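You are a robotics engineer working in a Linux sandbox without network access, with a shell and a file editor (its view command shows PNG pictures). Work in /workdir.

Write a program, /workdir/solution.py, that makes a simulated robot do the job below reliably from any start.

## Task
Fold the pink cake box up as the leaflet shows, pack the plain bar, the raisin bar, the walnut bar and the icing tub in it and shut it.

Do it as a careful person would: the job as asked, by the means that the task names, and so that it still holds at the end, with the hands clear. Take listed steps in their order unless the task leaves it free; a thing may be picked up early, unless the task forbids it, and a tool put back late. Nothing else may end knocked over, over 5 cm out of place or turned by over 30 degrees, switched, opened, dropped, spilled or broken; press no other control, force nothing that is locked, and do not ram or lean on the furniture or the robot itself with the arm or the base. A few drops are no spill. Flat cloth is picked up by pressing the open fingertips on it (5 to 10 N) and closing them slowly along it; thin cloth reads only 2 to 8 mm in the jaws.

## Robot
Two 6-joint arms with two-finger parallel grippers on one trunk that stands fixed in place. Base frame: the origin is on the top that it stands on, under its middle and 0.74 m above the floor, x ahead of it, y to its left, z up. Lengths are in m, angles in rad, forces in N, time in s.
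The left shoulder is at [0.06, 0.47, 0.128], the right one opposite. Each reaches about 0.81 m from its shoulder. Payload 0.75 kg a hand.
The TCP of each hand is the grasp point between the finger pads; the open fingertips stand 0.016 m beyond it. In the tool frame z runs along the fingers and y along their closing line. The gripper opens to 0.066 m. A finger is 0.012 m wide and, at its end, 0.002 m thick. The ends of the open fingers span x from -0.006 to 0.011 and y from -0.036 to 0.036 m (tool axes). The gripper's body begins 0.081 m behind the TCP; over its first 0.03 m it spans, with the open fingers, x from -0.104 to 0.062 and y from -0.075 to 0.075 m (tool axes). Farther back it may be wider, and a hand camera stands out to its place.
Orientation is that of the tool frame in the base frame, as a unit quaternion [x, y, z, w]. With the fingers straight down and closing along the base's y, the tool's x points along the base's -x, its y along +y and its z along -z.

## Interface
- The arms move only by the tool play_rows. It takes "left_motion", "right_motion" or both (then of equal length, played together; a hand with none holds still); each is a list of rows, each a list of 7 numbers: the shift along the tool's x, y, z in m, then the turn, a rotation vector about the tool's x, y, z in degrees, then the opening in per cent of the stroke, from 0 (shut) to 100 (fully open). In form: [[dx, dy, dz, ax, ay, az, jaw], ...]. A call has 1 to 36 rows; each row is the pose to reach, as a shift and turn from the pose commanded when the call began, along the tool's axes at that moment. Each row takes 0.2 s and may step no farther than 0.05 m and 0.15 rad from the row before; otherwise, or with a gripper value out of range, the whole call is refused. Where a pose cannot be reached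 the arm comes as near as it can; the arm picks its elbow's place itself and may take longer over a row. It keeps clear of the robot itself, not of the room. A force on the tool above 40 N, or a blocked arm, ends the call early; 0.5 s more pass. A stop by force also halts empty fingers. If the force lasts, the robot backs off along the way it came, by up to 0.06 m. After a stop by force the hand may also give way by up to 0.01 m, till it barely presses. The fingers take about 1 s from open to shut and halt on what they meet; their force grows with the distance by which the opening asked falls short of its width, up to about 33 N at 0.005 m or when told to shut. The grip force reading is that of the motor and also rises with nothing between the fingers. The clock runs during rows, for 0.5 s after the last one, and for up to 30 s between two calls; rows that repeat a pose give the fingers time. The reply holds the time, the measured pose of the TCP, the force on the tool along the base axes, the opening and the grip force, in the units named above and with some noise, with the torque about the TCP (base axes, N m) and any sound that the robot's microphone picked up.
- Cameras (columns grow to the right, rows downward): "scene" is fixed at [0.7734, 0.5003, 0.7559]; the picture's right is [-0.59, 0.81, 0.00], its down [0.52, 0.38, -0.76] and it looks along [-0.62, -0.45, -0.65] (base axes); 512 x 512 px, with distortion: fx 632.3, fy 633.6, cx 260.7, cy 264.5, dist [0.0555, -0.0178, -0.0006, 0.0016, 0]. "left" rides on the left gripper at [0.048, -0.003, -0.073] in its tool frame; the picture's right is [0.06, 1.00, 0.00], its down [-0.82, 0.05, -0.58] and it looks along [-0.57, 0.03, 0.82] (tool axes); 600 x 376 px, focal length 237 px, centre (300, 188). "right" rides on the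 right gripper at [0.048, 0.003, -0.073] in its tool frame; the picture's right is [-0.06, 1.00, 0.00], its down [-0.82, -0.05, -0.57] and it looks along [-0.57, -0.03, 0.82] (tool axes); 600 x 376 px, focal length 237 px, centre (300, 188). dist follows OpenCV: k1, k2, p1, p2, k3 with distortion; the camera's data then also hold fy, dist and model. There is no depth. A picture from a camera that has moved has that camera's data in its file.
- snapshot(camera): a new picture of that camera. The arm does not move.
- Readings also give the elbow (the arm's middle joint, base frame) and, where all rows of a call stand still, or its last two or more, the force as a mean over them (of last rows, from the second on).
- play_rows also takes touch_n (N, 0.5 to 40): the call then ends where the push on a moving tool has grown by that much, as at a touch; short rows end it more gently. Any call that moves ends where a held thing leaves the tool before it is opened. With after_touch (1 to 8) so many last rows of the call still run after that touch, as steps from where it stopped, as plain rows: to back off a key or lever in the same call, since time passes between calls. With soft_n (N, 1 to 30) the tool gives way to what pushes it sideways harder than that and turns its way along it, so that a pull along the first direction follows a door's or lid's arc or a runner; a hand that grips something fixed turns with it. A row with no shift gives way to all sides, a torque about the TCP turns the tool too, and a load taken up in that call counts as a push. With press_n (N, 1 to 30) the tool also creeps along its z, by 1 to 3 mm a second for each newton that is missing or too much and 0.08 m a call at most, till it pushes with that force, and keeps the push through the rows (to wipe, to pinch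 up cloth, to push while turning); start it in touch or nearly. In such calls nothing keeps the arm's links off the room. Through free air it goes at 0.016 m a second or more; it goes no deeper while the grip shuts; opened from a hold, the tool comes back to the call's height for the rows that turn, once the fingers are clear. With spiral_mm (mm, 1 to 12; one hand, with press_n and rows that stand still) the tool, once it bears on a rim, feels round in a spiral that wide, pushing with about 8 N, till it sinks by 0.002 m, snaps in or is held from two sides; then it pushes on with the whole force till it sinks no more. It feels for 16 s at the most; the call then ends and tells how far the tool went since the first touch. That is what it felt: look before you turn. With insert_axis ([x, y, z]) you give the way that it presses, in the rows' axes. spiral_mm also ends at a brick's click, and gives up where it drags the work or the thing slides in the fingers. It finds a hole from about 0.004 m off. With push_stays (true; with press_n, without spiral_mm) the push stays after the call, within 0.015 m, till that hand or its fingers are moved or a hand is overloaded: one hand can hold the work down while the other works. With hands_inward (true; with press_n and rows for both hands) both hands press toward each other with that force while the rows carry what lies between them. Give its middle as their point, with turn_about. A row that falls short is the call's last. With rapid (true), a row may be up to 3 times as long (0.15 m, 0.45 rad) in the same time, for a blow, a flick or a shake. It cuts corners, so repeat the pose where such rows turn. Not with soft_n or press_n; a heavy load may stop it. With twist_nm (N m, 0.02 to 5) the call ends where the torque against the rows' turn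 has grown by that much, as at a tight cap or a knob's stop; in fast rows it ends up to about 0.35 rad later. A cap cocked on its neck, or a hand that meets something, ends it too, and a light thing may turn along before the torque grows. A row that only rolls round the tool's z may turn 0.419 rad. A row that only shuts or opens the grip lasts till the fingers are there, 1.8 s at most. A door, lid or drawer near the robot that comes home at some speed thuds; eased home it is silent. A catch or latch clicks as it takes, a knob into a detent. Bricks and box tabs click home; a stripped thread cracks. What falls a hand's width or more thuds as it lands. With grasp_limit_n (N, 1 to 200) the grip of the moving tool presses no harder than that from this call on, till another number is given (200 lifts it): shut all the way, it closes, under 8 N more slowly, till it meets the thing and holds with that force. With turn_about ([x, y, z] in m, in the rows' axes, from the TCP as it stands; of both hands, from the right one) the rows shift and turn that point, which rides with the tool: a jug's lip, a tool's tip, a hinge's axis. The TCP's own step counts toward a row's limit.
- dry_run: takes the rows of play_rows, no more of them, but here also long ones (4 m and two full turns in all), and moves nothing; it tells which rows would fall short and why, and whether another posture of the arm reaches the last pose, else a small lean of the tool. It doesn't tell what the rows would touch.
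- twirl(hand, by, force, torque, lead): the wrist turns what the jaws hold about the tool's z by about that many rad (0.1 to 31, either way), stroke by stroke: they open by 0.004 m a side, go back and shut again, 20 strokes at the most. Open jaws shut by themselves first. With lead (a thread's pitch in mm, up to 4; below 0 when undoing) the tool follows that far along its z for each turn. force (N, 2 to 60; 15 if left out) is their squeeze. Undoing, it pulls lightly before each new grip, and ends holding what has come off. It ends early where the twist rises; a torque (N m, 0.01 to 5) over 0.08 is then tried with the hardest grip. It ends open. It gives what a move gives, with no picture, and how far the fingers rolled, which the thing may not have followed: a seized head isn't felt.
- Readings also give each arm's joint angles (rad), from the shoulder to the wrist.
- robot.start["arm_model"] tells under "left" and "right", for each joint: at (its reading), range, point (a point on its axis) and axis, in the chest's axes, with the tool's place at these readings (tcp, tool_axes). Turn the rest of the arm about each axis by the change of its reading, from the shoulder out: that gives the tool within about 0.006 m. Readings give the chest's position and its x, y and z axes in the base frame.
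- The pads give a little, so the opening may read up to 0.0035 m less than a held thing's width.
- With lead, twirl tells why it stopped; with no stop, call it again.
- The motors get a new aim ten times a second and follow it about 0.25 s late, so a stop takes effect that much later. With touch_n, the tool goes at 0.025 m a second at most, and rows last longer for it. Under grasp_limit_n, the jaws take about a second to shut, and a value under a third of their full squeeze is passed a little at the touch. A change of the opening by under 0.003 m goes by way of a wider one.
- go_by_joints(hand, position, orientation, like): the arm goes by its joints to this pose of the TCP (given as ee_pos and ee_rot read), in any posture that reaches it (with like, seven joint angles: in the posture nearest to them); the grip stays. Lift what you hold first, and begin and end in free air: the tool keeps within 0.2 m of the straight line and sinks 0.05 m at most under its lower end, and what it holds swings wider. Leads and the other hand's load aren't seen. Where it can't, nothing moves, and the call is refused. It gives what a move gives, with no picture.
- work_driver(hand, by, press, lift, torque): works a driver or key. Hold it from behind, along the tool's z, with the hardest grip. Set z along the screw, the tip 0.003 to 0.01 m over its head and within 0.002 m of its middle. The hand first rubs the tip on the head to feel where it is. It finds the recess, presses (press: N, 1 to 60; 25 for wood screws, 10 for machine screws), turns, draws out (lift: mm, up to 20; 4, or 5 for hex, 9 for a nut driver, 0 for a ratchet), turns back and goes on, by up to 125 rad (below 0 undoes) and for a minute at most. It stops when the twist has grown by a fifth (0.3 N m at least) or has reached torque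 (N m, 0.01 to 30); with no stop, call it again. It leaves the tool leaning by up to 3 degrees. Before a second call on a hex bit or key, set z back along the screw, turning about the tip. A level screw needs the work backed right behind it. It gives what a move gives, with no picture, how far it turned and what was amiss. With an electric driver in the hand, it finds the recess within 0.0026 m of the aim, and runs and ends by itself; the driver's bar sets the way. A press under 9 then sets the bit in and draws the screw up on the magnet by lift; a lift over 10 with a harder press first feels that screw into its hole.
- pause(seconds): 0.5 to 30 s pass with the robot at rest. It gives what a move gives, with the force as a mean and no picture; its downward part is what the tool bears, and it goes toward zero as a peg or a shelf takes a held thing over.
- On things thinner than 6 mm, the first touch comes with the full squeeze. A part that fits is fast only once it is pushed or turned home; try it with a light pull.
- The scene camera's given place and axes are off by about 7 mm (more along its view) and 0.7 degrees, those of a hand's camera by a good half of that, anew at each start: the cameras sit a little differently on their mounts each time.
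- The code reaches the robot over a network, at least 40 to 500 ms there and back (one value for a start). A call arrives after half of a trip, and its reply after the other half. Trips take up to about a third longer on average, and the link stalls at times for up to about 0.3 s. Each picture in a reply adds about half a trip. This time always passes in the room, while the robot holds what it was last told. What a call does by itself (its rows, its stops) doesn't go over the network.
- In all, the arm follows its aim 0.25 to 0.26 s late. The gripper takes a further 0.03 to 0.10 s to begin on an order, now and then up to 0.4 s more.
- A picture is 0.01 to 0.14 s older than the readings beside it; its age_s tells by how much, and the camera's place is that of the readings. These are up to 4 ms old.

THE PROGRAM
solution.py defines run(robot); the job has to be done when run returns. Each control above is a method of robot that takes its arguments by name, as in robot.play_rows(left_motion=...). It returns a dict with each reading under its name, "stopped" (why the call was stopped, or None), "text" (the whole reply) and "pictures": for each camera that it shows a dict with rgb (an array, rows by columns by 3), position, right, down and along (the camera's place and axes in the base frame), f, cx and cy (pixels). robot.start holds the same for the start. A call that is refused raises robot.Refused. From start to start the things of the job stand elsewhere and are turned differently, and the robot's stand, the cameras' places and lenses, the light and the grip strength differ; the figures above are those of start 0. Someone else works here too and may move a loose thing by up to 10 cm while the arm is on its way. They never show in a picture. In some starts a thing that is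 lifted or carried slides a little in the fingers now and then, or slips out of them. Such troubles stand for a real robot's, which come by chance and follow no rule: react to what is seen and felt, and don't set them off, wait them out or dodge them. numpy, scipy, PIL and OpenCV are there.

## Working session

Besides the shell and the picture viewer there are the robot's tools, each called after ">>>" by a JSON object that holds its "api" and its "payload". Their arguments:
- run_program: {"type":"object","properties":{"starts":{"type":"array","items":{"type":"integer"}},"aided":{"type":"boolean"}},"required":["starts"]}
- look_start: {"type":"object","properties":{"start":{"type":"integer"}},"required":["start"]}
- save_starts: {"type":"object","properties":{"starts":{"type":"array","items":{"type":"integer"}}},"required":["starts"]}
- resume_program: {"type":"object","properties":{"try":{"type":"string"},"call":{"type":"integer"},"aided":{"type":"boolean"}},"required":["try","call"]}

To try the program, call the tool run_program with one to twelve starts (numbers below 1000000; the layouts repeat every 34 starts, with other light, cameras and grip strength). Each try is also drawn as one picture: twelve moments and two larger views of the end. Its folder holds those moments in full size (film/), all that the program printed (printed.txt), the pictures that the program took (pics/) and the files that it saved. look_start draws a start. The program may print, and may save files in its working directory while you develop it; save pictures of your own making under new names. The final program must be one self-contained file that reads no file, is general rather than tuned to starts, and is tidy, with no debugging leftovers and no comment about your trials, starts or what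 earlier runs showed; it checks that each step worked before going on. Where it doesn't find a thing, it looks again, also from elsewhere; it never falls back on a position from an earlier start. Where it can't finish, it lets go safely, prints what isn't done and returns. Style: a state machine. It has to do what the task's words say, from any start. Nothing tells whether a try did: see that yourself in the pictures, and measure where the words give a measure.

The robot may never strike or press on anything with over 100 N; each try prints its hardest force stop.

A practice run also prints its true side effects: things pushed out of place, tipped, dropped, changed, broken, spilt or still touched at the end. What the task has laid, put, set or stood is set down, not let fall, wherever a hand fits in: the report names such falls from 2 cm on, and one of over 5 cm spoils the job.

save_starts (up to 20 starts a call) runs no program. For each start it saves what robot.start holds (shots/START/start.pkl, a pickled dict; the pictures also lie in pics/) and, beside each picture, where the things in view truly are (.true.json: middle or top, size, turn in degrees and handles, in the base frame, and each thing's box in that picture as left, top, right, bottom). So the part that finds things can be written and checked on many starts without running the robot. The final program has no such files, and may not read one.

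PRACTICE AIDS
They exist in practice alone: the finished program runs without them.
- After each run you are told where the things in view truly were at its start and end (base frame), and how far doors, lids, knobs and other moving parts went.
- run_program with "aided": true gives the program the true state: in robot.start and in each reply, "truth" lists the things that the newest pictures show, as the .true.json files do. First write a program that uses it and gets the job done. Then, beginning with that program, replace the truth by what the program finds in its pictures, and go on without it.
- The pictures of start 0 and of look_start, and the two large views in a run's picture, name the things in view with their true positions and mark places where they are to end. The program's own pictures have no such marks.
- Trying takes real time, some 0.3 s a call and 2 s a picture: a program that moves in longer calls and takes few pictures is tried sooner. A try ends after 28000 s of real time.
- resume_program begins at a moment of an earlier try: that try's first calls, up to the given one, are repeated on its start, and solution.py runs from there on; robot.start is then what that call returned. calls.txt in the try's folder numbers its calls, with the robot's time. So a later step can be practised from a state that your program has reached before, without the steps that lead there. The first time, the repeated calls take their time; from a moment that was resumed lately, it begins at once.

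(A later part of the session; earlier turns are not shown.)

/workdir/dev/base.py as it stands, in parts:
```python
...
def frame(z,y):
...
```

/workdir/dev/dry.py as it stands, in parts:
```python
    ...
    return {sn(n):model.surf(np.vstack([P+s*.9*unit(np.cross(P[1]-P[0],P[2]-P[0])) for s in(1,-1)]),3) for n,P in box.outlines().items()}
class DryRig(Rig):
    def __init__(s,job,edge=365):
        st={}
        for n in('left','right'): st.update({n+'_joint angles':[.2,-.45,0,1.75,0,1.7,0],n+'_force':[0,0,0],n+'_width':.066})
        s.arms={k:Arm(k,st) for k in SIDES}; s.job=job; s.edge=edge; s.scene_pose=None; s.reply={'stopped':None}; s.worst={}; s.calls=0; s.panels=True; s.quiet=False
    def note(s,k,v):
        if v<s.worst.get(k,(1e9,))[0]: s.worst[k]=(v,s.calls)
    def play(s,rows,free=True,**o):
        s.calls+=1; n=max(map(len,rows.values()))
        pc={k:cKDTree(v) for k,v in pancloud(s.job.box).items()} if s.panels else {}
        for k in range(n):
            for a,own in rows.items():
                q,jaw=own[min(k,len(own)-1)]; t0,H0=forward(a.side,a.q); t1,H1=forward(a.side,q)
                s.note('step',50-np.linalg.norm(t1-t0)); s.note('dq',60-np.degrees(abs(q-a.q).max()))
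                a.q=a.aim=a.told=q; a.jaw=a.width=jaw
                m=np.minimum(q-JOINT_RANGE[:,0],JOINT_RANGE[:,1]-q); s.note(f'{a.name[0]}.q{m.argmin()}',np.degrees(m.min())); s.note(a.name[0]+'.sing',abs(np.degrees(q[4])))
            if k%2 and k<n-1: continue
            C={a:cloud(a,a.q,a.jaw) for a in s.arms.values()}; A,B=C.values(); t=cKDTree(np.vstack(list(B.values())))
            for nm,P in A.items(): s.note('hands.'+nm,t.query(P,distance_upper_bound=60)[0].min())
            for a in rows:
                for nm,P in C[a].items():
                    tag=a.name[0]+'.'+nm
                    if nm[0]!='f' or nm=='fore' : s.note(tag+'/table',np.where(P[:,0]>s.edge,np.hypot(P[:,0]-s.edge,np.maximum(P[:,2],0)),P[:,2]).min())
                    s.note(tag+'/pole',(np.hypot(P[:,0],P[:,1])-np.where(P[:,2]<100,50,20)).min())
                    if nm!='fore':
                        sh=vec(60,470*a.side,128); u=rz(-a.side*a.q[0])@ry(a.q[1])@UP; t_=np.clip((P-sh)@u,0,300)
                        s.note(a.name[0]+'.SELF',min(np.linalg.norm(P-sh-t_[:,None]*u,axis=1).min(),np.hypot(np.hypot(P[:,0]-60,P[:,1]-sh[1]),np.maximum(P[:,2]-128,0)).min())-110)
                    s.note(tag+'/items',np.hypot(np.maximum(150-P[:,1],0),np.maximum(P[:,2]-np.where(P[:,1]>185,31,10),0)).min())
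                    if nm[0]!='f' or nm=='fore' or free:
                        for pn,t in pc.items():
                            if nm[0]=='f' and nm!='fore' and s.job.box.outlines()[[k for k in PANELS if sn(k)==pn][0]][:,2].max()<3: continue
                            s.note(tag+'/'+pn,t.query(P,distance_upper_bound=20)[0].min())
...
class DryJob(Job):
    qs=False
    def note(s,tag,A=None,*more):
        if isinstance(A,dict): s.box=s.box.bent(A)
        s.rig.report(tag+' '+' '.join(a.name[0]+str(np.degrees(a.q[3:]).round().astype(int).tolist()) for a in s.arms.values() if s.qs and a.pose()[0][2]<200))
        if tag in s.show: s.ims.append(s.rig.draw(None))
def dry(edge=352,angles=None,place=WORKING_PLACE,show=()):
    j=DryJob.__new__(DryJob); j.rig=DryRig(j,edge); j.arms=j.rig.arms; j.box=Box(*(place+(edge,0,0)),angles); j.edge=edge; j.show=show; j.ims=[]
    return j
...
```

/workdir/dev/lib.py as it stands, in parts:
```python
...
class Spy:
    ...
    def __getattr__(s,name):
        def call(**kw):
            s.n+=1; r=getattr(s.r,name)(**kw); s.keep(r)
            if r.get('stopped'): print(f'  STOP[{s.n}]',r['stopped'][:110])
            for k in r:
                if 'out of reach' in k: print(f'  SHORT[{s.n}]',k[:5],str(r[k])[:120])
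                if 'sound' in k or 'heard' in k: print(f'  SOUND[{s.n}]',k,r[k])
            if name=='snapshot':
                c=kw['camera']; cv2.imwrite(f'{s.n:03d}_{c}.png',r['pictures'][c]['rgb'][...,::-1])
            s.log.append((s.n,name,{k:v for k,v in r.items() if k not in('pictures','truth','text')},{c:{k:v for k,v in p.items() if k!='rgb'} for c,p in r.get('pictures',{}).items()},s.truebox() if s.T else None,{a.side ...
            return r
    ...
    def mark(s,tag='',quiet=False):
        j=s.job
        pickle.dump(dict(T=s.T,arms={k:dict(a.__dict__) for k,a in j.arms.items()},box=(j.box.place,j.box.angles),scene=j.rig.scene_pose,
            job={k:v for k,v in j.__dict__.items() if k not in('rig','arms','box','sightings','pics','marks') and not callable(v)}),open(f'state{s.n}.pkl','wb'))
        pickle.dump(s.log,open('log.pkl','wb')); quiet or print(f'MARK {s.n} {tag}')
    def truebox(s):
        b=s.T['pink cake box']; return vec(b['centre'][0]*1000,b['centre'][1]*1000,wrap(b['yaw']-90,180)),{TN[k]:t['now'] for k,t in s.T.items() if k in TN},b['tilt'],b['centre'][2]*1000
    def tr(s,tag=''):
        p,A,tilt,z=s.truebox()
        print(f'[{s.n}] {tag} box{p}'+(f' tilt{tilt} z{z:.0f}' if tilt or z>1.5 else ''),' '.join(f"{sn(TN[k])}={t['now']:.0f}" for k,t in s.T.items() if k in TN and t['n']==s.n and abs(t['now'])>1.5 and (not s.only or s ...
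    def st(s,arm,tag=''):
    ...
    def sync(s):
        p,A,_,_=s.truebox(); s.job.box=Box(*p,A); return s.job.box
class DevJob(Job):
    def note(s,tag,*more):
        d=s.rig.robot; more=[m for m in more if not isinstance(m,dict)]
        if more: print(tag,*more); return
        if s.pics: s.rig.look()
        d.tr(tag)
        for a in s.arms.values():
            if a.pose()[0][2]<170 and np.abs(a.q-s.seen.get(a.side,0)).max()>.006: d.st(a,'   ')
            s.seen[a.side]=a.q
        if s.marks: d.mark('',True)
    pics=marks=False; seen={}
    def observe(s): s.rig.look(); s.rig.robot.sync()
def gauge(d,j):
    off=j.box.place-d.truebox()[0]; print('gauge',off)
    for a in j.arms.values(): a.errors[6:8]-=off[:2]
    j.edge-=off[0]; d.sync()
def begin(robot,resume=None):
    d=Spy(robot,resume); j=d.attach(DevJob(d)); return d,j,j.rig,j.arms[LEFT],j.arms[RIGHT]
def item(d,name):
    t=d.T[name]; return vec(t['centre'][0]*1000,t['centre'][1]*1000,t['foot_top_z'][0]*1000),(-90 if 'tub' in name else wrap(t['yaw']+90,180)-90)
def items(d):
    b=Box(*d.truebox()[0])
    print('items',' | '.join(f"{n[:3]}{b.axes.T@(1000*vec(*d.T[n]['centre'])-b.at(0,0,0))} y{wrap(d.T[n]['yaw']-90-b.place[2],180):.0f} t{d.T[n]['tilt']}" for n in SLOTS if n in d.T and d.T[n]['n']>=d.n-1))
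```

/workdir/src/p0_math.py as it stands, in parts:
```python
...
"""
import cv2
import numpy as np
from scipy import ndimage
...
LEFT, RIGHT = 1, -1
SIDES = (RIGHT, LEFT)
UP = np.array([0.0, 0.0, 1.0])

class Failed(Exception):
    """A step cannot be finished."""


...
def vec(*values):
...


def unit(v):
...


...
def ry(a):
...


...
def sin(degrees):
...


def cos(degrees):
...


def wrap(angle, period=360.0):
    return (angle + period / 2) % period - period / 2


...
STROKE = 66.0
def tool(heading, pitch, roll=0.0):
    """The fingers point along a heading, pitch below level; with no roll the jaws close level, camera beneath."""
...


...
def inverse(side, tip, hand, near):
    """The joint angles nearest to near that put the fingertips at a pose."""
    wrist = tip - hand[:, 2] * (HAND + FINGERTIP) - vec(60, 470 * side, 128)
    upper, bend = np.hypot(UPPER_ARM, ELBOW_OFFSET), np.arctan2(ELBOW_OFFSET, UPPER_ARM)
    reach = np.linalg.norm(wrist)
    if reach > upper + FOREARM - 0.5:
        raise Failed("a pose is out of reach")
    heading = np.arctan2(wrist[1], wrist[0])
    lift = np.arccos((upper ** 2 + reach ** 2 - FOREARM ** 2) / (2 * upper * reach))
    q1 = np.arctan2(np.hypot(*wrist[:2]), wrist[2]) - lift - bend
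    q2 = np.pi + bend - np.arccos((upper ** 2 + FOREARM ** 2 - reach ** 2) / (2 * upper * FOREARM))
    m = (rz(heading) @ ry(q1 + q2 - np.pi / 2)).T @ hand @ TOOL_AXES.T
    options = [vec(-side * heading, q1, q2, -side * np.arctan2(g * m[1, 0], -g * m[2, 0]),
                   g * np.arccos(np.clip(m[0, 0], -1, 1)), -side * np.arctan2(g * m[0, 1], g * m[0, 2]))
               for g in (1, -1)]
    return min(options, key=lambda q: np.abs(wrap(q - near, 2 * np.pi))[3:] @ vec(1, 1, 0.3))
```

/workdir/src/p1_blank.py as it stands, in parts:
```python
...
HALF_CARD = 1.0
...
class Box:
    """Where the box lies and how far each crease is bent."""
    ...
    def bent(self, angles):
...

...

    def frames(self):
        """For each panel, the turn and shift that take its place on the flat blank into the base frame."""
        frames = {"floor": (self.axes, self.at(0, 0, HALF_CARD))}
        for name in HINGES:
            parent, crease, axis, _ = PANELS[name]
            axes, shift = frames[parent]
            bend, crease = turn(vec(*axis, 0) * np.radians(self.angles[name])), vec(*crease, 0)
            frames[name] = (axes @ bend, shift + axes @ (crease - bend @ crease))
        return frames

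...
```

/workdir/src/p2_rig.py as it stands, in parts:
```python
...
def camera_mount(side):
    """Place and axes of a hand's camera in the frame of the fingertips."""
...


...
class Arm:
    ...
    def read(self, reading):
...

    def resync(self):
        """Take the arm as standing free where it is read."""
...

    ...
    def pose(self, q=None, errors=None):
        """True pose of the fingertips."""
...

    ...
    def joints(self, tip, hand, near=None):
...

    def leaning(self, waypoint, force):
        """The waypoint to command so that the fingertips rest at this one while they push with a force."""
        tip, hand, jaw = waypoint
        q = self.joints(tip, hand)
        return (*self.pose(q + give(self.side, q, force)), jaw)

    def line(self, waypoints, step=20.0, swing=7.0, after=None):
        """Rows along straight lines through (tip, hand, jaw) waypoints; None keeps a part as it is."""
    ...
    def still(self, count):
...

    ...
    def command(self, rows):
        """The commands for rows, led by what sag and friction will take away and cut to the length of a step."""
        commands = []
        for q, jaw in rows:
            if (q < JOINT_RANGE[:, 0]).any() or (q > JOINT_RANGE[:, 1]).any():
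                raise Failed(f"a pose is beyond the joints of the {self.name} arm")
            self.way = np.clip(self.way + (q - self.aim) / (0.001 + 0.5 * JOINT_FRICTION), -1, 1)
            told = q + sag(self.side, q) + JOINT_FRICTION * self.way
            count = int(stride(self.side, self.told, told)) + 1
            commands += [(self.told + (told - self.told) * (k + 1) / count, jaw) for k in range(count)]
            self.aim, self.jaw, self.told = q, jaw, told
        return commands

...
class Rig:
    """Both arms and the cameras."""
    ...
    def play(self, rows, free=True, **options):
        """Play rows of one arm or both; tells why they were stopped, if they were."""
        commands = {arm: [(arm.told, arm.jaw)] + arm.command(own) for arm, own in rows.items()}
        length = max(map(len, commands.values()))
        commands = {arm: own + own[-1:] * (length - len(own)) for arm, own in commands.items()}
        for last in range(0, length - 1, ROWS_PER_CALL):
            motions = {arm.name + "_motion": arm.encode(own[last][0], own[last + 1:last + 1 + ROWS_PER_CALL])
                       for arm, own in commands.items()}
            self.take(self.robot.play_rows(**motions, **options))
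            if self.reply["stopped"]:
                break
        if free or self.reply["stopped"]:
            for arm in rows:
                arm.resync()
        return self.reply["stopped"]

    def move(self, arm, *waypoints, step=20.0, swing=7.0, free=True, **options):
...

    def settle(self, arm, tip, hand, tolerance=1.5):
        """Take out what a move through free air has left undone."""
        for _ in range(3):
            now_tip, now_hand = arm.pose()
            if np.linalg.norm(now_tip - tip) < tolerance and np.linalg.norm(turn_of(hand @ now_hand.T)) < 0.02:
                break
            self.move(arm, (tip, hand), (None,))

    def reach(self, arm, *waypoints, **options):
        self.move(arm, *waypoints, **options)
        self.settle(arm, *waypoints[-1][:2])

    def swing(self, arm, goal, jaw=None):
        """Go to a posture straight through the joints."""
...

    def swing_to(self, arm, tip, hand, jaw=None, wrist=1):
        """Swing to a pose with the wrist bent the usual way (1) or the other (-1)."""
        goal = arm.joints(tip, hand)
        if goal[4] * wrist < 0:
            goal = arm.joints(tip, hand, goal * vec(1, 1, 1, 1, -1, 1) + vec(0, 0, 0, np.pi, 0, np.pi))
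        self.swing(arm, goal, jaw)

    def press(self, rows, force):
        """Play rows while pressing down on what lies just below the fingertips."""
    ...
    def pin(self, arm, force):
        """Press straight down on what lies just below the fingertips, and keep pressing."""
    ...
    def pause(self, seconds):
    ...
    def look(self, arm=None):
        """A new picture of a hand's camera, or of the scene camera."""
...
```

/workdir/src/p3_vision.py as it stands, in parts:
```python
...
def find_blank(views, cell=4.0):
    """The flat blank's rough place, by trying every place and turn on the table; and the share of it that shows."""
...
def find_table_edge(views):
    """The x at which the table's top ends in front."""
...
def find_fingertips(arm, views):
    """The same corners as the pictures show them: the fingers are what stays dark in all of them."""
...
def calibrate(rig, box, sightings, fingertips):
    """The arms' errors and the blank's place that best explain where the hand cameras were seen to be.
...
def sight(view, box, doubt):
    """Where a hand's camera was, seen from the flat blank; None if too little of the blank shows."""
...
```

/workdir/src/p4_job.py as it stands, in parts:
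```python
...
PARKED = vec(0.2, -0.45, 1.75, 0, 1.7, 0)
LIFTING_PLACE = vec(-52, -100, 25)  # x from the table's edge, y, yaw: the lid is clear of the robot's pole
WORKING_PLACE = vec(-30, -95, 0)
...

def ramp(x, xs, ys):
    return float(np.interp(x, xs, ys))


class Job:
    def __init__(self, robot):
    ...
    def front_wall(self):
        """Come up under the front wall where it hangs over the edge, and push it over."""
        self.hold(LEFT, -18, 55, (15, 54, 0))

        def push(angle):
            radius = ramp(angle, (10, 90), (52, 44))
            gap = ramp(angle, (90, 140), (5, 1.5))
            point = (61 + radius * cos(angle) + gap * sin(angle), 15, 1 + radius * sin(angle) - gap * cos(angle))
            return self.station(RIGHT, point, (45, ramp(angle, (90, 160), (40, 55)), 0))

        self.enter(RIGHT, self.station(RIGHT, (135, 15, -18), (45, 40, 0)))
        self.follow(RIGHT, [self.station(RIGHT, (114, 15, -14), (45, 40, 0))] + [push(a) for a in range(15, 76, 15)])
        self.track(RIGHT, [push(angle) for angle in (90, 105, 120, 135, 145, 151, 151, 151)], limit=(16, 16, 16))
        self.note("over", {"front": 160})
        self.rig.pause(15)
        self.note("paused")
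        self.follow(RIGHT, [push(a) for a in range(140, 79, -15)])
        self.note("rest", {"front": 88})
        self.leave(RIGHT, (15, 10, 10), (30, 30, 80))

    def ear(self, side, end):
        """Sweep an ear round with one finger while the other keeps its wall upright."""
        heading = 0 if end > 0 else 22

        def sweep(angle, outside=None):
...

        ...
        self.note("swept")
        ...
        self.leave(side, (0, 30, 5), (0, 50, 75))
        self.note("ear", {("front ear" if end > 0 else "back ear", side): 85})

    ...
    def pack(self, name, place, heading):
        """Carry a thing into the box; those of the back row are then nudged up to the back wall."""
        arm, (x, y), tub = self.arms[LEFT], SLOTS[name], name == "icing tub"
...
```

```bash
cd /workdir && cp -r src /tmp/src_ctx5
python3 - <<'E'
p='src/p0_math.py'; s=open(p).read()
s=s.replace('''class Failed(Exception):
    """A step cannot be finished."""
''','''class Setback(Exception):
    """An attempt went wrong; it may be made again."""


class Failed(Exception):
    """A step cannot be finished."""
''').replace('raise Failed("a pose is out of reach")','raise Setback("a pose is out of reach")')
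s=s.replace('''def wrap(angle''','''def ramp(x, xs, ys):
    return float(np.interp(x, xs, ys))


def wrap(angle''').replace("import cv2\n","from collections import Counter\n\nimport cv2\n")
open(p,'w').write(s)
p='src/p1_blank.py'; s=open(p).read()
s=s.replace('''    def frames(self):''','''    def own(self, point):
        """A point of the base frame in the box frame."""
        return (point - self.at(0, 0, 0)) @ self.axes

    def frames(self):''')
open(p,'w').write(s)
p='src/p2_rig.py'; s=open(p).read()
s=s.replace('raise Failed(f"a pose is beyond','raise Setback(f"a pose is beyond')
s=s.replace('''        """Play rows of one arm or both; tells why they were stopped, if they were."""''','''        """Play rows of one arm or both; tells whether they ended at a touch that was asked for."""''')
s=s.replace('''        if free or self.reply["stopped"]:
            for arm in rows:
                arm.resync()
        return self.reply["stopped"]
''','''        stopped = self.reply["stopped"]
        if free or stopped:
            for arm in rows:
                arm.resync()
        if stopped and "as was asked" not in stopped:
            raise Setback(stopped)
        return bool(stopped)
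''')
s=s.replace('''            self.move(arm, (tip, hand), (None,))
''','''            self.move(arm, (tip, hand), (None,))
        if np.linalg.norm(arm.pose()[0] - tip) > 7:
            raise Setback(f"the {arm.name} hand does not get to its place")
''')
s=s.replace('''    def swing_to(self, arm, tip, hand, jaw=None, wrist=1):
        """Swing to a pose with the wrist bent the usual way (1) or the other (-1)."""
        goal = arm.joints(tip, hand)
        if goal[4] * wrist < 0:
            goal = arm.joints(tip, hand, goal * vec(1, 1, 1, 1, -1, 1) + vec(0, 0, 0, np.pi, 0, np.pi))
        self.swing(arm, goal, jaw)

''','')
s=s.replace('''    def leaning(self''','''    def posture(self, tip, hand, wrist=1):
        """The joint angles for a pose with the wrist bent the usual way (1) or the other (-1)."""
        q = self.joints(tip, hand)
        return q if q[4] * wrist > 0 else self.joints(tip, hand, q * vec(1, 1, 1, 1, -1, 1) + vec(0, 0, 0, np.pi, 0, np.pi))

    def leaning(self''')
open(p,'w').write(s)
E
rm src/p4_job.py
cat > src/p4_moves.py <<'E'


# ---------------------------------------------------------------- moves in the frame of the box

PARKED = vec(0.2, -0.45, 1.75, 0, 1.7, 0)


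def facing(side, heading, pitch, roll=0.0):
    """A tool that points from its arm's side toward the other; headings above 0 turn it toward the robot."""
    return tool(-side * (90 + heading), pitch, -side * roll)


class Moves:
    """Waypoints are (fingertips, hand, jaw). Points are given in the box frame with y toward the arm's side."""

    def __init__(self, robot):
        self.rig = Rig(robot)
        self.arms = self.rig.arms
        self.box = None

    def mirrored(self, side, vector):
        return self.box.axes @ (vec(*vector) * (1, side, 1))

    def station(self, side, point, attitude, jaw=0.0, panel="floor", angles=None, finger=None):
        """A waypoint in a panel's frame; with finger, the point is the fingertip that lies that way."""
        axes, shift = self.box.bent(angles or {}).frames()[panel]
        hand, tip = facing(side, *attitude), vec(point[0], side * point[1], point[2] - HALF_CARD * (panel == "floor"))
        if finger is not None:
            tip -= hand[:, 1] * np.sign(hand[:, 1] @ (vec(*finger) * (1, side, 1))) * jaw / 2
        return axes @ tip + shift, axes @ hand, jaw

    def fork(self, side, first, second, way, panel="floor", angles=None):
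        """A waypoint that has the two fingertips at two points of a panel's frame, pointing about that way."""
        axes, shift = self.box.bent(angles or {}).frames()[panel]
        first, second, way = (axes @ (vec(*v) * (1, side, 1)) for v in (first, second, way))
        across = side * unit(first - second)
        along = unit(way - across * (way @ across))
        hand = np.column_stack([np.cross(across, along), across, along])
        return shift + (first + second) / 2, hand, float(np.linalg.norm(first - second))

    def on_panel(self, side, panel, point, angles):
        """Where a point of the flat blank comes to lie in the box frame."""
        axes, shift = Box(0, 0, 0, self.box.angles | angles).frames()[panel]
        return (axes @ (vec(*point) * (1, side, 1)) + shift) * (1, side, 1)

    def pushing(self, side, waypoint, force):
        """The waypoint to command so that the fingertips rest at this one while they push with a force."""
        return self.arms[side].leaning(waypoint, self.mirrored(side, force))

    def enter(self, side, waypoint, offset=(0, 0, 90), wrist=1):
        """Swing to a place beside a waypoint, and go straight in from there, slowly at the end."""
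        arm, (tip, hand, jaw), offset = self.arms[side], waypoint, self.mirrored(side, offset)
        self.rig.swing(arm, arm.posture(tip + offset, hand, wrist), jaw)
        rows = arm.line([(tip + 14 * unit(offset), hand)])
        self.rig.play({arm: rows + arm.line([waypoint], 5, after=rows)})
        self.rig.settle(arm, tip, hand)

    def follow(self, side, waypoints, step=7.0, swing=5.0):
        """Go through waypoints in touch with the card."""
        self.rig.move(self.arms[side], *waypoints, step=step, swing=swing, free=False)

    def track(self, side, waypoints, lead=(0, 0, 0), limit=12):
        """Go through waypoints one by one, leading by what the card's push has held the fingertips back.

        A waypoint may end with the force that is expected there.
        """
        arm, lead = self.arms[side], vec(*lead)
        for tip, hand, jaw, *force in waypoints:
            self.follow(side, [self.pushing(side, (tip + lead, hand, jaw), force or (0, 0, 0))], 9, 6)
            lead = np.clip(lead + 0.8 * (tip - arm.pose()[0]), -limit, limit)
        return lead

    def leave(self, side, *offsets):
        """Let a hand's push go, then draw it off by offsets, the first one slowly."""
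        arm = self.arms[side]
        start, hand = arm.pose()
        tips = [start + self.mirrored(side, offset) for offset in offsets]
        rows = arm.line([(start, hand), (tips[0],)], 8)
        self.rig.play({arm: rows + arm.line([(tip,) for tip in tips[1:]], 25, after=rows)})

    def hold(self, side, x, y, attitude, force=16):
        """Pin the card to the table with the shut fingertips."""
        self.enter(side, self.station(side, (x, y, 8), attitude), (0, 20, 100))
        self.rig.pin(self.arms[side], force)

    def release(self, side):
        self.leave(side, (0, 0, 25), (0, 20, 110))

    def park(self):
        for arm in self.arms.values():
            if arm.q[4] < 0:
                self.rig.swing(arm, PARKED)
        self.rig.play({arm: arm.sweep(PARKED, STROKE) for arm in self.arms.values()})

    def retreat(self):
        """Let go of whatever the fingers touch, and draw the hands back and up."""
        for arm in self.arms.values():
            arm.resync()
            tip, hand = arm.pose()
            if tip[2] < 220:
                back = tip - 45 * hand[:, 2] + 5 * UP
                self.rig.move(arm, (None, None, min(arm.width + 14, STROKE), ), (None,), (back,), step=8, grasp_limit_n=200)
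                self.rig.move(arm, (back + max(160 - back[2], 40) * UP,))

    def viewpoint(self, side, target, hand, distance, slant=15):
        """The posture in which a hand's camera sees a point; at a slant of 28 it lies between the fingertips."""
        camera = target - distance * hand @ vec(-sin(slant), 0, cos(slant))
        return self.arms[side].posture(camera - hand @ camera_mount(side)[0], hand)

    def look_from(self, side, *viewpoint):
        self.rig.swing(self.arms[side], self.viewpoint(side, *viewpoint), STROKE)
        return self.rig.look(self.arms[side])

    def note(self, *words):
        pass
E
cat > src/p5_sight.py <<'E'


# ---------------------------------------------------------------- looking

SURVEY = ((0, 88, 0, 330), (0, 70, 0, 210), (20, 75, 70, 260), (10, 55, 90, 220), (35, 55, 0, 260), (-15, 50, 0, 280),
          (-10, 60, -80, 230), (0, 80, -90, 200))


class Looks(Moves):
    """What is known of the box, the table's edge and the things to pack, and the looks that tell it."""

    def __init__(self, robot):
        super().__init__(robot)
        self.edge = None
        self.things = {}

    def find(self):
        self.park()
        self.box, share = find_blank([self.rig.look()])

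    def survey(self):
        """Learn each arm's errors from pictures of the flat blank."""
        sightings, fingertips, seen_from = [], {}, []
        for side in SIDES:
            arm, views = self.arms[side], []
            for heading, pitch, roll, distance in SURVEY:
                target = vec(max(self.box.place[0] - 10, 200), max(self.box.place[1], -60), 0)
                views.append(self.look_from(side, target, facing(side, heading, pitch, roll), distance, 28))
                seen = sight(views[-1], self.box, 1.0 if sum(s[0] is arm for s in sightings) < 3 else 0.5)
                if seen:
                    sightings.append(seen)
                    self.box, _ = calibrate(self.rig, self.box, sightings, fingertips)
            rays = find_fingertips(arm, views)
            if rays is not None:
                fingertips[arm] = rays
            seen_from += views
            self.park()
        self.box, misses = calibrate(self.rig, self.box, sightings, fingertips)
        for view in seen_from:
            view.place, view.axes = view.arm.camera(view.q)
        self.edge = find_table_edge(seen_from)
        self.note("survey", np.linalg.norm(misses[:6 * len(sightings)].reshape(-1, 6), axis=1), misses[6 * len(sightings):], self.edge)

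    def watch(self):
        """Pictures of the box from the scene camera and from both sides."""
        self.park()
        views = [self.rig.look()]
        target = self.box.at(-20, 0, 30)
        self.rig.play({arm: arm.sweep(self.viewpoint(side, target, facing(side, 15, 57), 340))
                       for side, arm in self.arms.items()})
        views += [self.rig.look(arm) for arm in self.arms.values()]
        self.park()
        return views

    def observe(self):
        self.watch()

    def glance(self):
        self.rig.look()

    def seek(self, name):
        self.look_from(LEFT, vec(140, 265, 20), tool(-90, 90), 300)

    def spot(self, name):
        self.rig.look(self.arms[LEFT])
E
cat > src/p6_steps.py <<'E'


# ---------------------------------------------------------------- the steps

SLOTS = {"plain bar": (-20, -41), "raisin bar": (-20, 41), "walnut bar": (16, -36), "icing tub": (22, 42)}
SIDE_ROLL = ((10, 0), (25, 0), (40, 10), (48, 17), (55, 25), (62, 35), (68, 45), (72, 55), (76, 65), (78, 75), (80, 85),
             (83, 97), (85, 105))  # outer wall, and top and inner wall together


class Steps(Looks):
    """Each step is one attempt; it leaves in self.box what it expects to have come of it."""

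    def drag(self, goal):
        """Slide the blank to a place with a fingertip on each side wall."""
        start, arms = self.box.place, list(self.arms.values())
        way = goal - start

        def spot(side, place):
            return Box(*place).at(-12, 118 * side, 8)

        def attitude(side, place):
            return Box(*place).axes @ facing(side, 25 * (self.box.angles["back"] > 20), 62)

        for side in SIDES:
            self.enter(side, (spot(side, start), attitude(side, start), 0), (0, 25, 100))
        self.rig.press({arm: arm.still(8) for arm in arms}, 8)
        lead = {arm: arm.pose(arm.aim)[0] - spot(arm.side, start) for arm in arms}
        shares = np.linspace(0, 1, int(np.hypot(*way[:2]) / 5 + abs(way[2]) / 2) + 3)[1:]
        places = [start + way * vec(min(k / 0.7, 1), min(k / 0.7, 1), max(k - 0.2, 0) / 0.8) for k in shares]
        self.rig.press({arm: arm.line([(spot(arm.side, place) + lead[arm], attitude(arm.side, place))
                                       for place in places], 50) for arm in arms}, 8)
        for _ in range(3):
            misses = {arm: (spot(arm.side, goal) - arm.pose()[0]) * (1, 1, 0) for arm in arms}
            if max(map(np.linalg.norm, misses.values())) < 3:
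                break
            self.rig.press({arm: arm.line([(arm.pose(arm.aim)[0] + misses[arm],), (None,)], 4) for arm in arms}, 8)
        self.box = Box(*goal, self.box.angles)
        for side in SIDES:
            self.release(side)

    def slide_tray(self, side, goal):
        """Slide the tray to a place by a finished side wall."""
        def grip(jaw):
            return self.station(side, (0, 93.5, 38), (0, 86, 90), jaw)

        self.enter(side, grip(44), (0, 0, 70))
        self.follow(side, [grip(0)] * 3)
        self.box = Box(*goal, self.box.angles)
        self.follow(side, [grip(0)], 8, 3)
        self.follow(side, [grip(30)] * 2)
        self.leave(side, (0, 0, 30), (0, 20, 110))

    def back_wall(self, more):
        """Tip the blank over the table's edge, slip a finger under the lid, raise it, grip it and overbend the wall."""
        def spatula(wall, lid, jaw):
            point = (ramp(wall, (10, 55), (-126, -145)), ramp(wall, (10, 55), (80, 71)), -jaw / 60)
            attitude = (ramp(wall, (15, 70), (12, -24)), ramp(wall, (15, 60), (30, 0)), ramp(wall, (5, 55), (-50, -90)))
            return self.station(RIGHT, point, attitude, jaw, "lid", {"back": wall, "lid": lid}, (0, 0, -1))

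        def fold(wall):
            force = vec(sin(wall), 0, cos(wall)) * ramp(wall, (80, 110, 150), (3.5, 5.5, 8))
            return self.pushing(RIGHT, spatula(wall, ramp(wall, (80, 130, 156), (0, -48, -74)), 0), force)

        wall, lid = self.box.angles["back"], self.box.angles["lid"]
        if wall < 20:
            self.enter(LEFT, self.station(LEFT, (102, -72, 10), (10, 54, 0)), (0, 20, 70))
            self.follow(LEFT, [self.station(LEFT, (99, -72, -14), (10, 54, 0))], 2.5)
            self.note("seesaw")
            beside, under = (self.station(RIGHT, (x, y, 7), (12, 30, -50), 60, finger=(0, 0, -1))
                             for x, y in ((-129, 135), (-126, 82)))
            self.enter(RIGHT, beside, (0, 0, 120), -1)
            self.follow(RIGHT, [under], 10)
            self.leave(LEFT, (0, 0, 18), (0, 0, 60))
            self.hold(LEFT, 28, -10, (30, 52, 0), 20)
            self.glance()
            self.note("held")
            self.follow(RIGHT, [spatula(angle, 0, 60) for angle in range(10, 71, 10)])
        else:
            self.hold(LEFT, 28, -10, (30, 52, 0), 20)
            tip, hand, _ = spatula(wall, lid, 0)
            self.enter(RIGHT, (tip, hand, 50), (-18, 90, 20), -1)
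            self.follow(RIGHT, [spatula(wall, lid, 0)] * 3)
        self.follow(RIGHT, [spatula(75, 0, 4 * (wall < 20))] + [spatula(75, 0, 0)] * 4)
        self.note("gripped")
        if self.arms[RIGHT].width < 0.5:
            raise Setback("the lid is not between the fingers")
        self.follow(RIGHT, [fold(angle) for angle in np.linspace(80, 152, 8)])
        deepest = spatula(157 + more, -75 - more, 0)[0][2]
        for _ in range(3):
            tip, hand = self.arms[RIGHT].pose(self.arms[RIGHT].aim)
            self.follow(RIGHT, [(tip + UP * np.clip(deepest - self.arms[RIGHT].pose()[0][2], -4, 4), hand)])
            self.rig.pause(7)
        self.note("overbent", {"back": 156, "lid": -75})
        self.follow(RIGHT, [spatula(angle, 81 - angle, 0) for angle in (145, 130, 115, 100)]
                    + [self.station(RIGHT, (-145, 71, 0), (-24, 0, -90), 44, "lid", {"back": 92, "lid": -24})])
        self.box = self.box.bent({"back": 85, "lid": -28})
        self.leave(RIGHT, (-8, 35, 8), (-18, 80, 18), (0, 80, 130))
        self.release(LEFT)

    def front_wall(self, more):
        """Come up under the front wall where it hangs over the edge, and push it over."""
        def push(angle):
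            radius = ramp(angle, (10, 90), (52, 44))
            gap = ramp(angle, (90, 140), (5, 1.5))
            point = (61 + radius * cos(angle) + gap * sin(angle), 15, 1 + radius * sin(angle) - gap * cos(angle))
            return self.station(RIGHT, point, (45, ramp(angle, (90, 160), (40, 55)), 0))

        self.hold(LEFT, -18, 55, (15, 54, 0))
        self.enter(RIGHT, self.station(RIGHT, (135, 15, -18), (45, 40, 0)))
        self.follow(RIGHT, [self.station(RIGHT, (114, 15, -14), (45, 40, 0))] + [push(a) for a in range(15, 76, 15)])
        self.track(RIGHT, [push(angle) for angle in [90, 105, 120, 135, 145] + [151 + more] * 3], limit=16)
        self.note("overbent", {"front": 160})
        self.rig.pause(15)
        self.follow(RIGHT, [push(a) for a in range(140, 79, -15)])
        self.box = self.box.bent({"front": 90})
        self.leave(RIGHT, (15, 10, 10), (30, 30, 80))
        self.release(LEFT)

    def ears(self, side, names, more):
        """Sweep each ear round with one finger while the other keeps its wall upright."""
        def sweep(angle, outside=None):
            radius = ramp(angle, (0, 90, 150), (44, 38, 32))
            x, y = 61 - radius * sin(angle) + 3 * max(cos(angle), 0), 93.5 + radius * cos(angle) + 3 * sin(angle)
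            outside = outside or ramp(angle, (15, 75, 110, 140), (55, 80, 80, 64))
            jaw = (outside - x) * cos(heading) + max(93.5 - y, 0) * sin(heading)
            return self.station(side, (end * x, y, 24), (heading, 33, 0), max(jaw, 0), finger=(-end, 0, 0))

        self.hold(-side, -8, 25, (20, 62, 0))
        for name in names:
            end, heading = (1, 0) if name == "front ear" else (-1, 22)
            self.enter(side, self.station(side, (end * 112, 136, 24), (heading, 33, 0)), (0, 10, 70))
            self.follow(side, [sweep(angle) for angle in range(-30, 121, 15)], 12)
            self.track(side, [sweep(angle) for angle in (130, 142, 152, 156 + more)])
            self.note("swept")
            self.rig.pause(2 + more)
            self.follow(side, [sweep(angle, 64) for angle in (135, 120, 105)] + [sweep(90, 72)], 12)
            self.box = self.box.bent({(name, side): 88})
            self.leave(side, (0, 30, 5), (0, 50, 75))
        self.release(-side)

    def side_wall(self, side):
        """Come up under the inner wall's overhanging corner, roll it over the ears and pinch it home."""
        def roll(outer, fold):
            angles = {("outer", side): outer, ("top", side): fold / 2, ("inner", side): fold / 2}
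            x, radius = ramp(outer, (15, 65), (49, 0)), ramp(fold, (0, 70, 110, 180), (45, 43, 37, 36))
            point = self.on_panel(side, ("inner", side), (x, 157.7 + radius, -3), angles)
            attitude = (ramp(outer, (15, 65), (15, 0)), ramp(outer + fold, (30, 180, 240), (40, 66, 88)), 90)
            outside = ramp(fold, (85, 97, 120, 170), (116, 104, 101, 98))
            jaw = min((outside - point[1]) / sin(attitude[1]), 60) if fold >= 85 else ramp(fold, (20, 55), (0, 60))
            return self.station(side, point, attitude, max(jaw, 0) * (outer > 50), finger=(0, -1, 0))

        now = vec(self.box.angles["outer", side], self.box.angles["top", side] + self.box.angles["inner", side])
        self.hold(-side, -8, 28, (25, 62, 0))
        if now.sum() < 45:
            self.enter(side, self.station(side, (51, 232, -20), (15, 40, 90)))
            self.follow(side, [self.station(side, (50, 205, -18), (15, 40, 90))] + [roll(*a) for a in SIDE_ROLL[:3]])
            path = SIDE_ROLL[3:]
        else:
            path = np.linspace(np.minimum(now, SIDE_ROLL[-1]) - (6, 12), SIDE_ROLL[-1], 7)
            self.enter(side, roll(*path[0]), (0, 30, 50))
        lead = self.track(side, [roll(*angles) for angles in path])
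        self.note("level", {("outer", side): 85, ("top", side): 52, ("inner", side): 52})
        self.leave(-side, (0, 5, 25), (0, 70, 130))
        self.track(side, [roll(*angles) for angles in ((86, 115), (87, 130), (88, 145), (89, 160), (90, 172))], lead)
        self.box = self.box.bent({("outer", side): 90, ("top", side): 85, ("inner", side): 95})
        self.follow(side, [self.station(side, (0, 93, 22), (0, 88, 90), 0)] * 4)
        self.note("pinched")
        self.follow(side, [self.station(side, (0, 93, 22), (0, 88, 90), 30)])
        self.leave(side, (0, 0, 45), (0, 20, 110))

    def wing(self, side, more):
        """Grip a wing and twist it in, then sweep it on with one finger and pinch it toward the lid."""
        def twist(angle, jaw, back=0.0, lid=-15):
            point = (-118 - 82 * cos(lid + 15) - back * cos(15), 118 + back * sin(15), 82 * sin(lid + 15))
            return self.station(side, point, (-75, 0, -90), jaw, ("wing", side), {"lid": -15, ("wing", side): angle})

        def sweep(angle, lid=-15, gap=0.0, up=0.0):
            x, radius = ramp(angle, (90, 159), (-190, -198)) - up, ramp(angle, (130, 159), (36, 40))
            off = ramp(angle, (90, 159), (5, 1)) + gap
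            y, z = 88 + radius * cos(angle) + off * sin(angle), radius * sin(angle) - off * cos(angle)
            lean = 76 * sin(lid + 15)
            return self.fork(side, (x, y, z + lean), (x, min(y, 76) + gap, lean - 1.5 - gap), (0.83, -0.56, 0),
                             "lid", {"lid": -15})

        now = self.box.angles["wing", side]
        self.hold(-side, 18, 15, (0, 72, 90))
        if now < 20:
            self.enter(side, twist(now, 56, 0, self.box.angles["lid"]), (-20, 15, 55))
            self.follow(side, [twist(now, 0)] * 3)
            self.note("gripped", {"lid": -15})
            self.follow(side, [twist(angle, 0) for angle in range(14, 113, 14)], 9, 7)
            self.rig.pause(2)
            self.follow(side, [twist(90, 0), twist(70, 0), twist(62, 24)], 9, 7)
            self.note("let go", {("wing", side): 60})
            self.rig.move(self.arms[side], twist(62, 24, 42), sweep(50, -30, 22, 40), sweep(50, -30, 16))
        else:
            self.enter(side, sweep(50, -30, 16), (-20, 25, 55))
        self.follow(side, [sweep(50, -30, 6), sweep(55, -20)])
        self.track(side, [sweep(angle) for angle in (62, 76, 90, 105, 120, 135, 147, 156 + more)])
        self.note("pinched", {("wing", side): 156})
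        self.rig.pause(6)
        self.follow(side, [sweep(135, -28), sweep(110, -38), sweep(85, -40, 12)], 12)
        self.box = self.box.bent({("wing", side): 91, "lid": -31})
        self.leave(side, (-5, 30, 15), (-10, 70, 70))
        self.release(-side)

    def pick(self, name):
        """Go down to a thing, looking at it anew on the way, and grip it; gives the hand's lean."""
        arm, width = self.arms[LEFT], 46 if name == "icing tub" else 40

        def grip(height):
            place, heading = self.things[name]
            lean = ramp(np.hypot(place[0] - 60, place[1] - 470), (120, 150), (12, 0))
            return place + height * UP, tool(heading, 90 + lean), lean

        self.seek(name)
        self.rig.swing(arm, arm.posture(*grip(75)[:2]), STROKE)
        self.spot(name)
        self.rig.reach(arm, (*grip(30)[:2], width + 20))
        self.spot(name)
        tip, hand, lean = grip(4)
        self.rig.move(arm, (tip, hand), step=6)
        self.rig.settle(arm, tip, hand)
        self.rig.move(arm, (None, None, 0), grasp_limit_n=20)
        self.note("gripped")
        if abs(arm.width - width + 1) > 5:
            raise Setback(f"the {name} is not between the fingers")
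        return lean

    def pack(self, name):
        """Carry a thing into the box; those of the back row are then nudged up to the back wall."""
        arm, (x, y), tub = self.arms[LEFT], SLOTS[name], name == "icing tub"
        lean, width = self.pick(name), arm.width

        def at(x, z, tilt, jaw=0.0):
            return self.box.at(x, y, z), self.box.axes @ ry(np.radians(tilt)) @ tool(0 if tub else -90, 90 + lean), jaw

        tilt = 8 if x < 0 else 0 if tub else -4
        self.rig.move(arm, (arm.pose()[0] + 28 * UP,), step=10)
        self.rig.move(arm, (self.box.at(15, 165, 44), at(0, 0, 0)[1]))
        self.rig.look(arm)
        self.rig.move(arm, (self.box.at(15, 155, 74),), (self.box.at(15, 60, 74),), at(x, 70, tilt), at(x, 36, tilt))
        self.rig.reach(arm, at(x, 14, tilt), step=8)
        self.rig.look(arm)
        self.note("low")
        self.rig.move(arm, at(x, 6 + abs(tilt) / 3, tilt), step=4)
        self.rig.move(arm, (None, None, width + 8), (None,), grasp_limit_n=200)
        self.note("open")
        if x < 0:
            self.follow(LEFT, [at(x + 2, 20, 22, width + 8), at(-39, 22, 26, width + 4)], 5)
            self.rig.move(arm, at(-28, 36, 22, width), at(0, 90, 4, width), step=12)
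        else:
            self.rig.move(arm, at(x, 35, tilt, width + 8), at(x, 90, 0, width + 8), step=12)
        self.rig.move(arm, (self.box.at(20, 150, 105), at(0, 0, 0)[1]), step=30)

    def back_up(self):
        """Stand the left fingertips against the back wall."""
        def behind(gap):
            return self.station(LEFT, (-66 - gap, 38, 26), (-52, 48, -165))

        self.enter(LEFT, behind(20), (-10, 110, 60))
        self.rig.reach(self.arms[LEFT], behind(0), step=5)

    def back_off(self):
        self.leave(LEFT, (-18, 10, 8), (-30, 120, 70))

    def crease(self):
        """Grip the tuck by its corner and roll it and the lid forward, which creases both."""
        def grip(lid, tuck, jaw=0.0):
            return self.station(RIGHT, (-272, 67, 0), (-15, 0, -90), jaw, "tuck", {"lid": lid, "tuck": tuck})

        start = vec(self.box.angles["lid"], self.box.angles["tuck"])
        upright = np.maximum(start, (14, 12))
        self.enter(RIGHT, grip(*start, 62), (0, 50, 15), -1)
        self.follow(RIGHT, [grip(*start)] * 3)
        self.note("gripped")
        self.follow(RIGHT, [grip(*angles) for angles in np.linspace(start, upright, 5)], 12, 6)
        self.note("half", {"lid": 14, "tuck": 12})
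        self.back_up()
        self.follow(RIGHT, [grip(*angles) for angles in np.linspace(upright, (52, 84), 7)], 9, 6)
        self.note("rolled", {"lid": 52, "tuck": 84})
        self.rig.pause(3)
        self.follow(RIGHT, [grip(42, 70), grip(33, 56), grip(27, 46), grip(27, 46, 40)], 12, 6)
        self.box = self.box.bent({"lid": 22, "tuck": 46})
        self.leave(RIGHT, (0, 35, 0), (0, 70, 60))
        self.back_off()

    def shut(self):
        """Straddle the tuck's crease, bend the tuck in behind the front wall and press the lid home."""
        def straddle(lid, tuck, push=0.0, off_lid=0.0, off_tuck=0.0, radius=39):
            self.box.place[:2] = self.box.at(self.box.own(self.arms[LEFT].pose()[0])[0] + 69, 0, 0)[:2]
            angles = {"lid": lid, "tuck": tuck}
            on_lid = self.on_panel(RIGHT, "lid", (-220, -32, -2 - off_lid), angles)
            on_tuck = self.on_panel(RIGHT, "tuck", (-238 - radius, -32, -2 - off_tuck), angles)
            way = np.cross((0, 1, 0), unit(on_tuck - on_lid)) - vec(0, 0.6, 0)
            return *self.fork(RIGHT, on_tuck, on_lid, way), -push * sin(lid), 0, -push * cos(lid)

        def go(lead, *stages):
            return self.track(RIGHT, (straddle(*stage) for stage in stages), lead)

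        self.back_up()
        lid, tuck = self.box.angles["lid"], self.box.angles["tuck"]
        low = np.clip(lid, 50, 57)
        self.enter(RIGHT, straddle(lid, tuck, 0, 10, 10)[:3], (-10, 30, 50))
        lead = go((0, 0, 0), *((angle, tuck, 0, 0, 4) for angle in (lid, (lid + low) / 2, low, low)))
        self.note("lowered", {"lid": 50})
        lead = go(lead, (low, tuck + 8, 1.5, 1), (low, 72, 2.7, 3), (low + 1, 88, 3.6, 3), (low + 2, 101, 4.3, 2))
        lead = go(lead, (58, 110, 4.7, 1), (62, 111, 4.7), (66, 111, 4.7))
        self.note("entering", {"lid": 66, "tuck": 111})
        lead = go(lead, (70, 109, 4.7, 0, 0, 35), (74, 106, 4, 0, 0, 28), (77, 101, 2, 0, 0, 20))
        self.note("in", {"lid": 77, "tuck": 100})
        lead = go(lead * 0.5, (80, 97, 0, 0, 10, 15), (85, 93, 0, 0, 13, 18), (89, 90, 0, 0, 12, 18), (92, 88, 0, 0, 12, 18))
        self.box = self.box.bent({"lid": 91, "tuck": 89})
        self.note("down")
        go(lead, (92, 88, 0, 0, 5, 18), (92, 88, 0, 0, 0, 18))
        self.note("squared")
        self.rig.pause(5)
        self.leave(RIGHT, (12, 0, 16), (15, 30, 100))
        self.back_off()
E
cat > src/p7_machine.py <<'E'


# ---------------------------------------------------------------- the state machine

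LIFTING_PLACE = vec(-52, -100, 25)  # x from the table's edge, y, yaw: the lid is clear of the robot's pole
WORKING_PLACE = vec(-30, -95, 0)
PACKING_PLACE = vec(235, -2, 0)  # x from the robot
SIDE_NAMES = {LEFT: "left", RIGHT: "right"}


class Job(Steps):
    """Each state looks at what was last seen, and either makes one more attempt or names the next state."""

    def __init__(self, robot):
        super().__init__(robot)
        self.attempts = Counter()
        self.state = "start"
        self.states = {"start": self.state_start, "back wall": self.state_back_wall, "front wall": self.state_front_wall,
                       "ears": self.state_ears, "side walls": self.state_side_walls, "wings": self.state_wings,
                       "packing": self.state_packing, "shutting": self.state_shutting}

    def run(self):
        while self.state != "done":
            self.state = self.states[self.state]() or self.state

    def attempt(self, task, step, *arguments, limit=4):
        """Make one attempt at a task, then get the hands clear and look at what came of it."""
        if self.attempts[task] >= limit:
            raise Failed(f"could not {task}")
        self.attempts[task] += 1
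        try:
            step(*arguments)
        except (Setback, self.rig.robot.Refused) as trouble:
            print(f"Trying to {task}: {trouble}")
            self.retreat()
        self.observe()
        self.note(task, None)

    def short(self, hinge, angle, task):
        """Whether a crease is short of an angle; each repeated attempt lets a little more pass."""
        return self.box.angles[hinge] < angle - 2 * max(self.attempts[task] - 1, 0)

    def astray(self, goal, slack):
        """Whether the box lies off a place by more than a slack at the ends of its side flaps."""
        x, y, yaw = np.abs(self.box.place - goal)
        return x + 205 * sin(yaw) > slack or y > 12

    def locked(self, side):
        angles = self.box.angles
        return angles["outer", side] > 82 and angles["top", side] + angles["inner", side] > 168

    def line_up(self, place, slack):
        """Bring the box to a place at the table's edge; tells whether it was there already."""
        goal, task = place + vec(self.edge, 0, 0), f"line the box up for the {self.state}"
        if not self.astray(goal, slack + 1.5 * self.attempts[task]):
            return True
        finished = [side for side in SIDES if self.locked(side)]
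        self.attempt(task, *((self.slide_tray, finished[0]) if finished else (self.drag,)), goal, limit=7)
        return False

    def state_start(self):
        self.find()
        self.survey()
        return "back wall"

    def state_back_wall(self):
        task = "fold the back wall"
        if not self.short("back", 82, task):
            return "front wall"
        if self.line_up(LIFTING_PLACE, 12 if self.box.angles["back"] < 20 else 30):
            self.attempt(task, self.back_wall, 2 * (self.box.angles["back"] > 65))

    def state_front_wall(self):
        task = "fold the front wall"
        if not self.short("front", 84, task):
            return "ears"
        if self.line_up(WORKING_PLACE, 8):
            self.attempt(task, self.front_wall, 4 * (self.box.angles["front"] > 65))

    def state_ears(self):
        for side in SIDES:
            task = f"fold the {SIDE_NAMES[side]} ears"
            names = [name for name in ("front ear", "back ear") if self.short((name, side), 76, task)]
            if names:
                if self.line_up(WORKING_PLACE, 25):
                    self.attempt(task, self.ears, side, names, 3 * self.attempts[task])
                return None
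        return "side walls"

    def state_side_walls(self):
        for side in SIDES:
            if not self.locked(side):
                if self.box.angles["outer", side] > 25 or self.line_up(WORKING_PLACE, 9):
                    self.attempt(f"roll the {SIDE_NAMES[side]} wall", self.side_wall, side)
                return None
        return "wings"

    def at_packing_place(self):
        if not self.astray(PACKING_PLACE, 24):
            return True
        self.attempt("slide the tray to the things", self.slide_tray, LEFT, PACKING_PLACE, limit=7)
        return False

    def state_wings(self):
        for side in SIDES:
            task = f"fold the {SIDE_NAMES[side]} wing"
            if self.short(("wing", side), 86, task):
                if self.at_packing_place():
                    self.attempt(task, self.wing, side, 4 * (self.box.angles["wing", side] > 70))
                return None
        return "packing"

    def packed(self, name):
        if name not in self.things:
            return False
        x, y, _ = self.box.own(self.things[name][0])
        return abs(x) < 50 and abs(y) < 60

    def state_packing(self):
        for name in SLOTS:
            if not self.packed(name):
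                if self.at_packing_place():
                    self.attempt(f"pack the {name}", self.pack, name)
                return None
        return "shutting"

    def state_shutting(self):
        angles = self.box.angles
        if angles["lid"] > 84 and angles["tuck"] > 75:
            return "done"
        if angles["tuck"] < 30 or angles["lid"] < 5:
            if self.at_packing_place():
                self.attempt("crease the tuck", self.crease)
        else:
            self.attempt("shut the lid", self.shut)


def run(robot):
    Job(robot).run()
E
python3 - <<'E'
p='/workdir/dev/lib.py'; s=open(p).read()
i=s.index('class DevJob'); j=s.index('def gauge')
s=s[:i]+'''class DevJob(Job):
    """aided: truth replaces what is seen"""
    def note(s,tag,*more):
        d=s.rig.robot
        if more and more[0] is None:
            print('==',tag,s.attempts[tag],f"t={s.rig.reply['clock']:.0f}",end=' '); d.tr('',True)
            if 'pack' in tag: items(d)
            d.mark('',True); return
        more=[m for m in more if not isinstance(m,dict)]
        if more: print(tag,*more); return
        if s.pics: s.rig.look()
        if s.pics or s.talk: d.tr('  '+tag)
        for a in s.arms.values():
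            if s.talk and a.pose()[0][2]<170 and np.abs(a.q-s.seen.get(a.side,0)).max()>.006: d.st(a,'   ')
            s.seen[a.side]=a.q
        if s.marks: d.mark('',True)
    pics=marks=talk=False; seen={}
    def survey(s):
        Job.survey(s); gauge(s.rig.robot,s); s.observe(); s.rig.robot.mark('surveyed')
    def observe(s):
        s.watch(); s.rig.robot.sync(); s.truth_things()
    def truth_things(s):
        d=s.rig.robot; s.things={n:item(d,n) for n in SLOTS if n in d.T}
    def glance(s): s.rig.look(); s.box.place=s.rig.robot.truebox()[0]
    def seek(s,name): Job.seek(s,name); s.truth_things()
    def spot(s,name): Job.spot(s,name); s.truth_things()
'''+s[j:]
s=s.replace("def tr(s,tag=''):","def tr(s,tag='',every=False):").replace("t['n']==s.n and abs","(t['n']==s.n or every and t['n']>=s.n-5) and abs")
s=s.replace("('rig','arms','box','sightings','pics','marks')","('rig','arms','box','sightings','pics','marks','states','talk')")
s=s.replace("d.T[n]['n']>=d.n-1","d.T[n]['n']>=d.n-5")
s=s.replace("{a.side:a.errors.copy() for a in s.job.arms.values()} if s.job else None))","{a.side:a.errors.copy() for a in s.job.arms.values()} if s.job else None,{k:dict(t) for k,t in s.T.items()} if name=='snapshot' else None,(s.job.box.place.copy(),dict(s.job.box.angles),s.job.state,s.job.edge) if s.job and s.job.box and name=='snapshot' else None))")
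open(p,'w').write(s)
p='/workdir/dev/dry.py'; s=open(p).read()
s=s.replace("j.box=Box(","j.things={}; j.box=Box(")
s=s.replace("    qs=False\n","    qs=False\n    def glance(s): pass\n    def seek(s,n): Job.seek(s,n); s.note('seek')\n")
s=s.replace("a.jaw=a.width=jaw","a.jaw=jaw; a.width=jaw or s.held").replace("class DryRig(Rig):","class DryRig(Rig):\n    held=2")
open(p,'w').write(s)
E
cat > dev/t_dry.py <<'E'
from dry import *
for edge in (305,352):
    print('EDGE',edge)
    j=dry(edge,None,LIFTING_PLACE)
    def do(f,*a): f(*a); j.note(f.__name__.upper()); j.watch(); j.note('  watch')
    do(j.back_wall,0); do(j.back_wall,2); do(j.drag,WORKING_PLACE+(edge,0,0)); do(j.front_wall,0)
    for s in SIDES: do(j.ears,s,['front ear','back ear'],0)
    for s in SIDES: do(j.side_wall,s)
    do(j.slide_tray,LEFT,PACKING_PLACE)
    if edge>310: break
    for s in SIDES: do(j.wing,s,0)
    do(j.wing,LEFT,0)
    j.things={'plain bar':(vec(284,305,10),-80),'raisin bar':(vec(170,261,10),-121),'walnut bar':(vec(64,300,10),-86),'icing tub':(vec(57,318,10),-90)}
    for n in SLOTS: j.rig.held=45 if 'tub' in n else 39; do(j.pack,n)
    do(j.crease); do(j.shut)
E
cd dev && time python3 t_dry.py
```

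```text
Still running in the background as job /tmp/bash_jobs.1000/639b32415a2f (pid 5798).
```

```bash
cat /tmp/bash_jobs.1000/639b32415a2f/stdout /tmp/bash_jobs.1000/639b32415a2f/stderr; top -bn1 | head -12
```

```text
top - 00:39:03 up  6:59,  0 users,  load average: 1.07, 0.96, 0.55
Tasks: 74 total, 2 running, 72 sleep, 0 d-sleep, 0 stopped, 0 zombie
%Cpu(s): 41.1 us,  5.4 sy,  0.0 ni, 32.1 id,  3.6 wa,  0.0 hi,  0.0 si, 17.9 st 
MiB Mem :   3987.3 total,   3750.4 free,    304.8 used,    110.7 buff/cache     
MiB Swap:      0.0 total,      0.0 free,      0.0 used.   3682.5 avail Mem 

  PID USER      PR  NI    VIRT    RES    SHR S  %CPU  %MEM     TIME+ COMMAND
 5810 agent     20   0  509448 111100  51824 R  84.6   2.7   9:14.99 python3.13
 5812 root      20   0       0      0      0 I   4.7   0.0   0:04.23 kdamond.0
    1 root      10 -10   68008  13376   9816 S   0.0   0.3   1:11.67 process_a+
    2 root      20   0       0      0      0 S   0.0   0.0   0:00.00 kthreadd
    3 root      20   0       0      0      0 S   0.0   0.0   0:00.00 pool_work+
```

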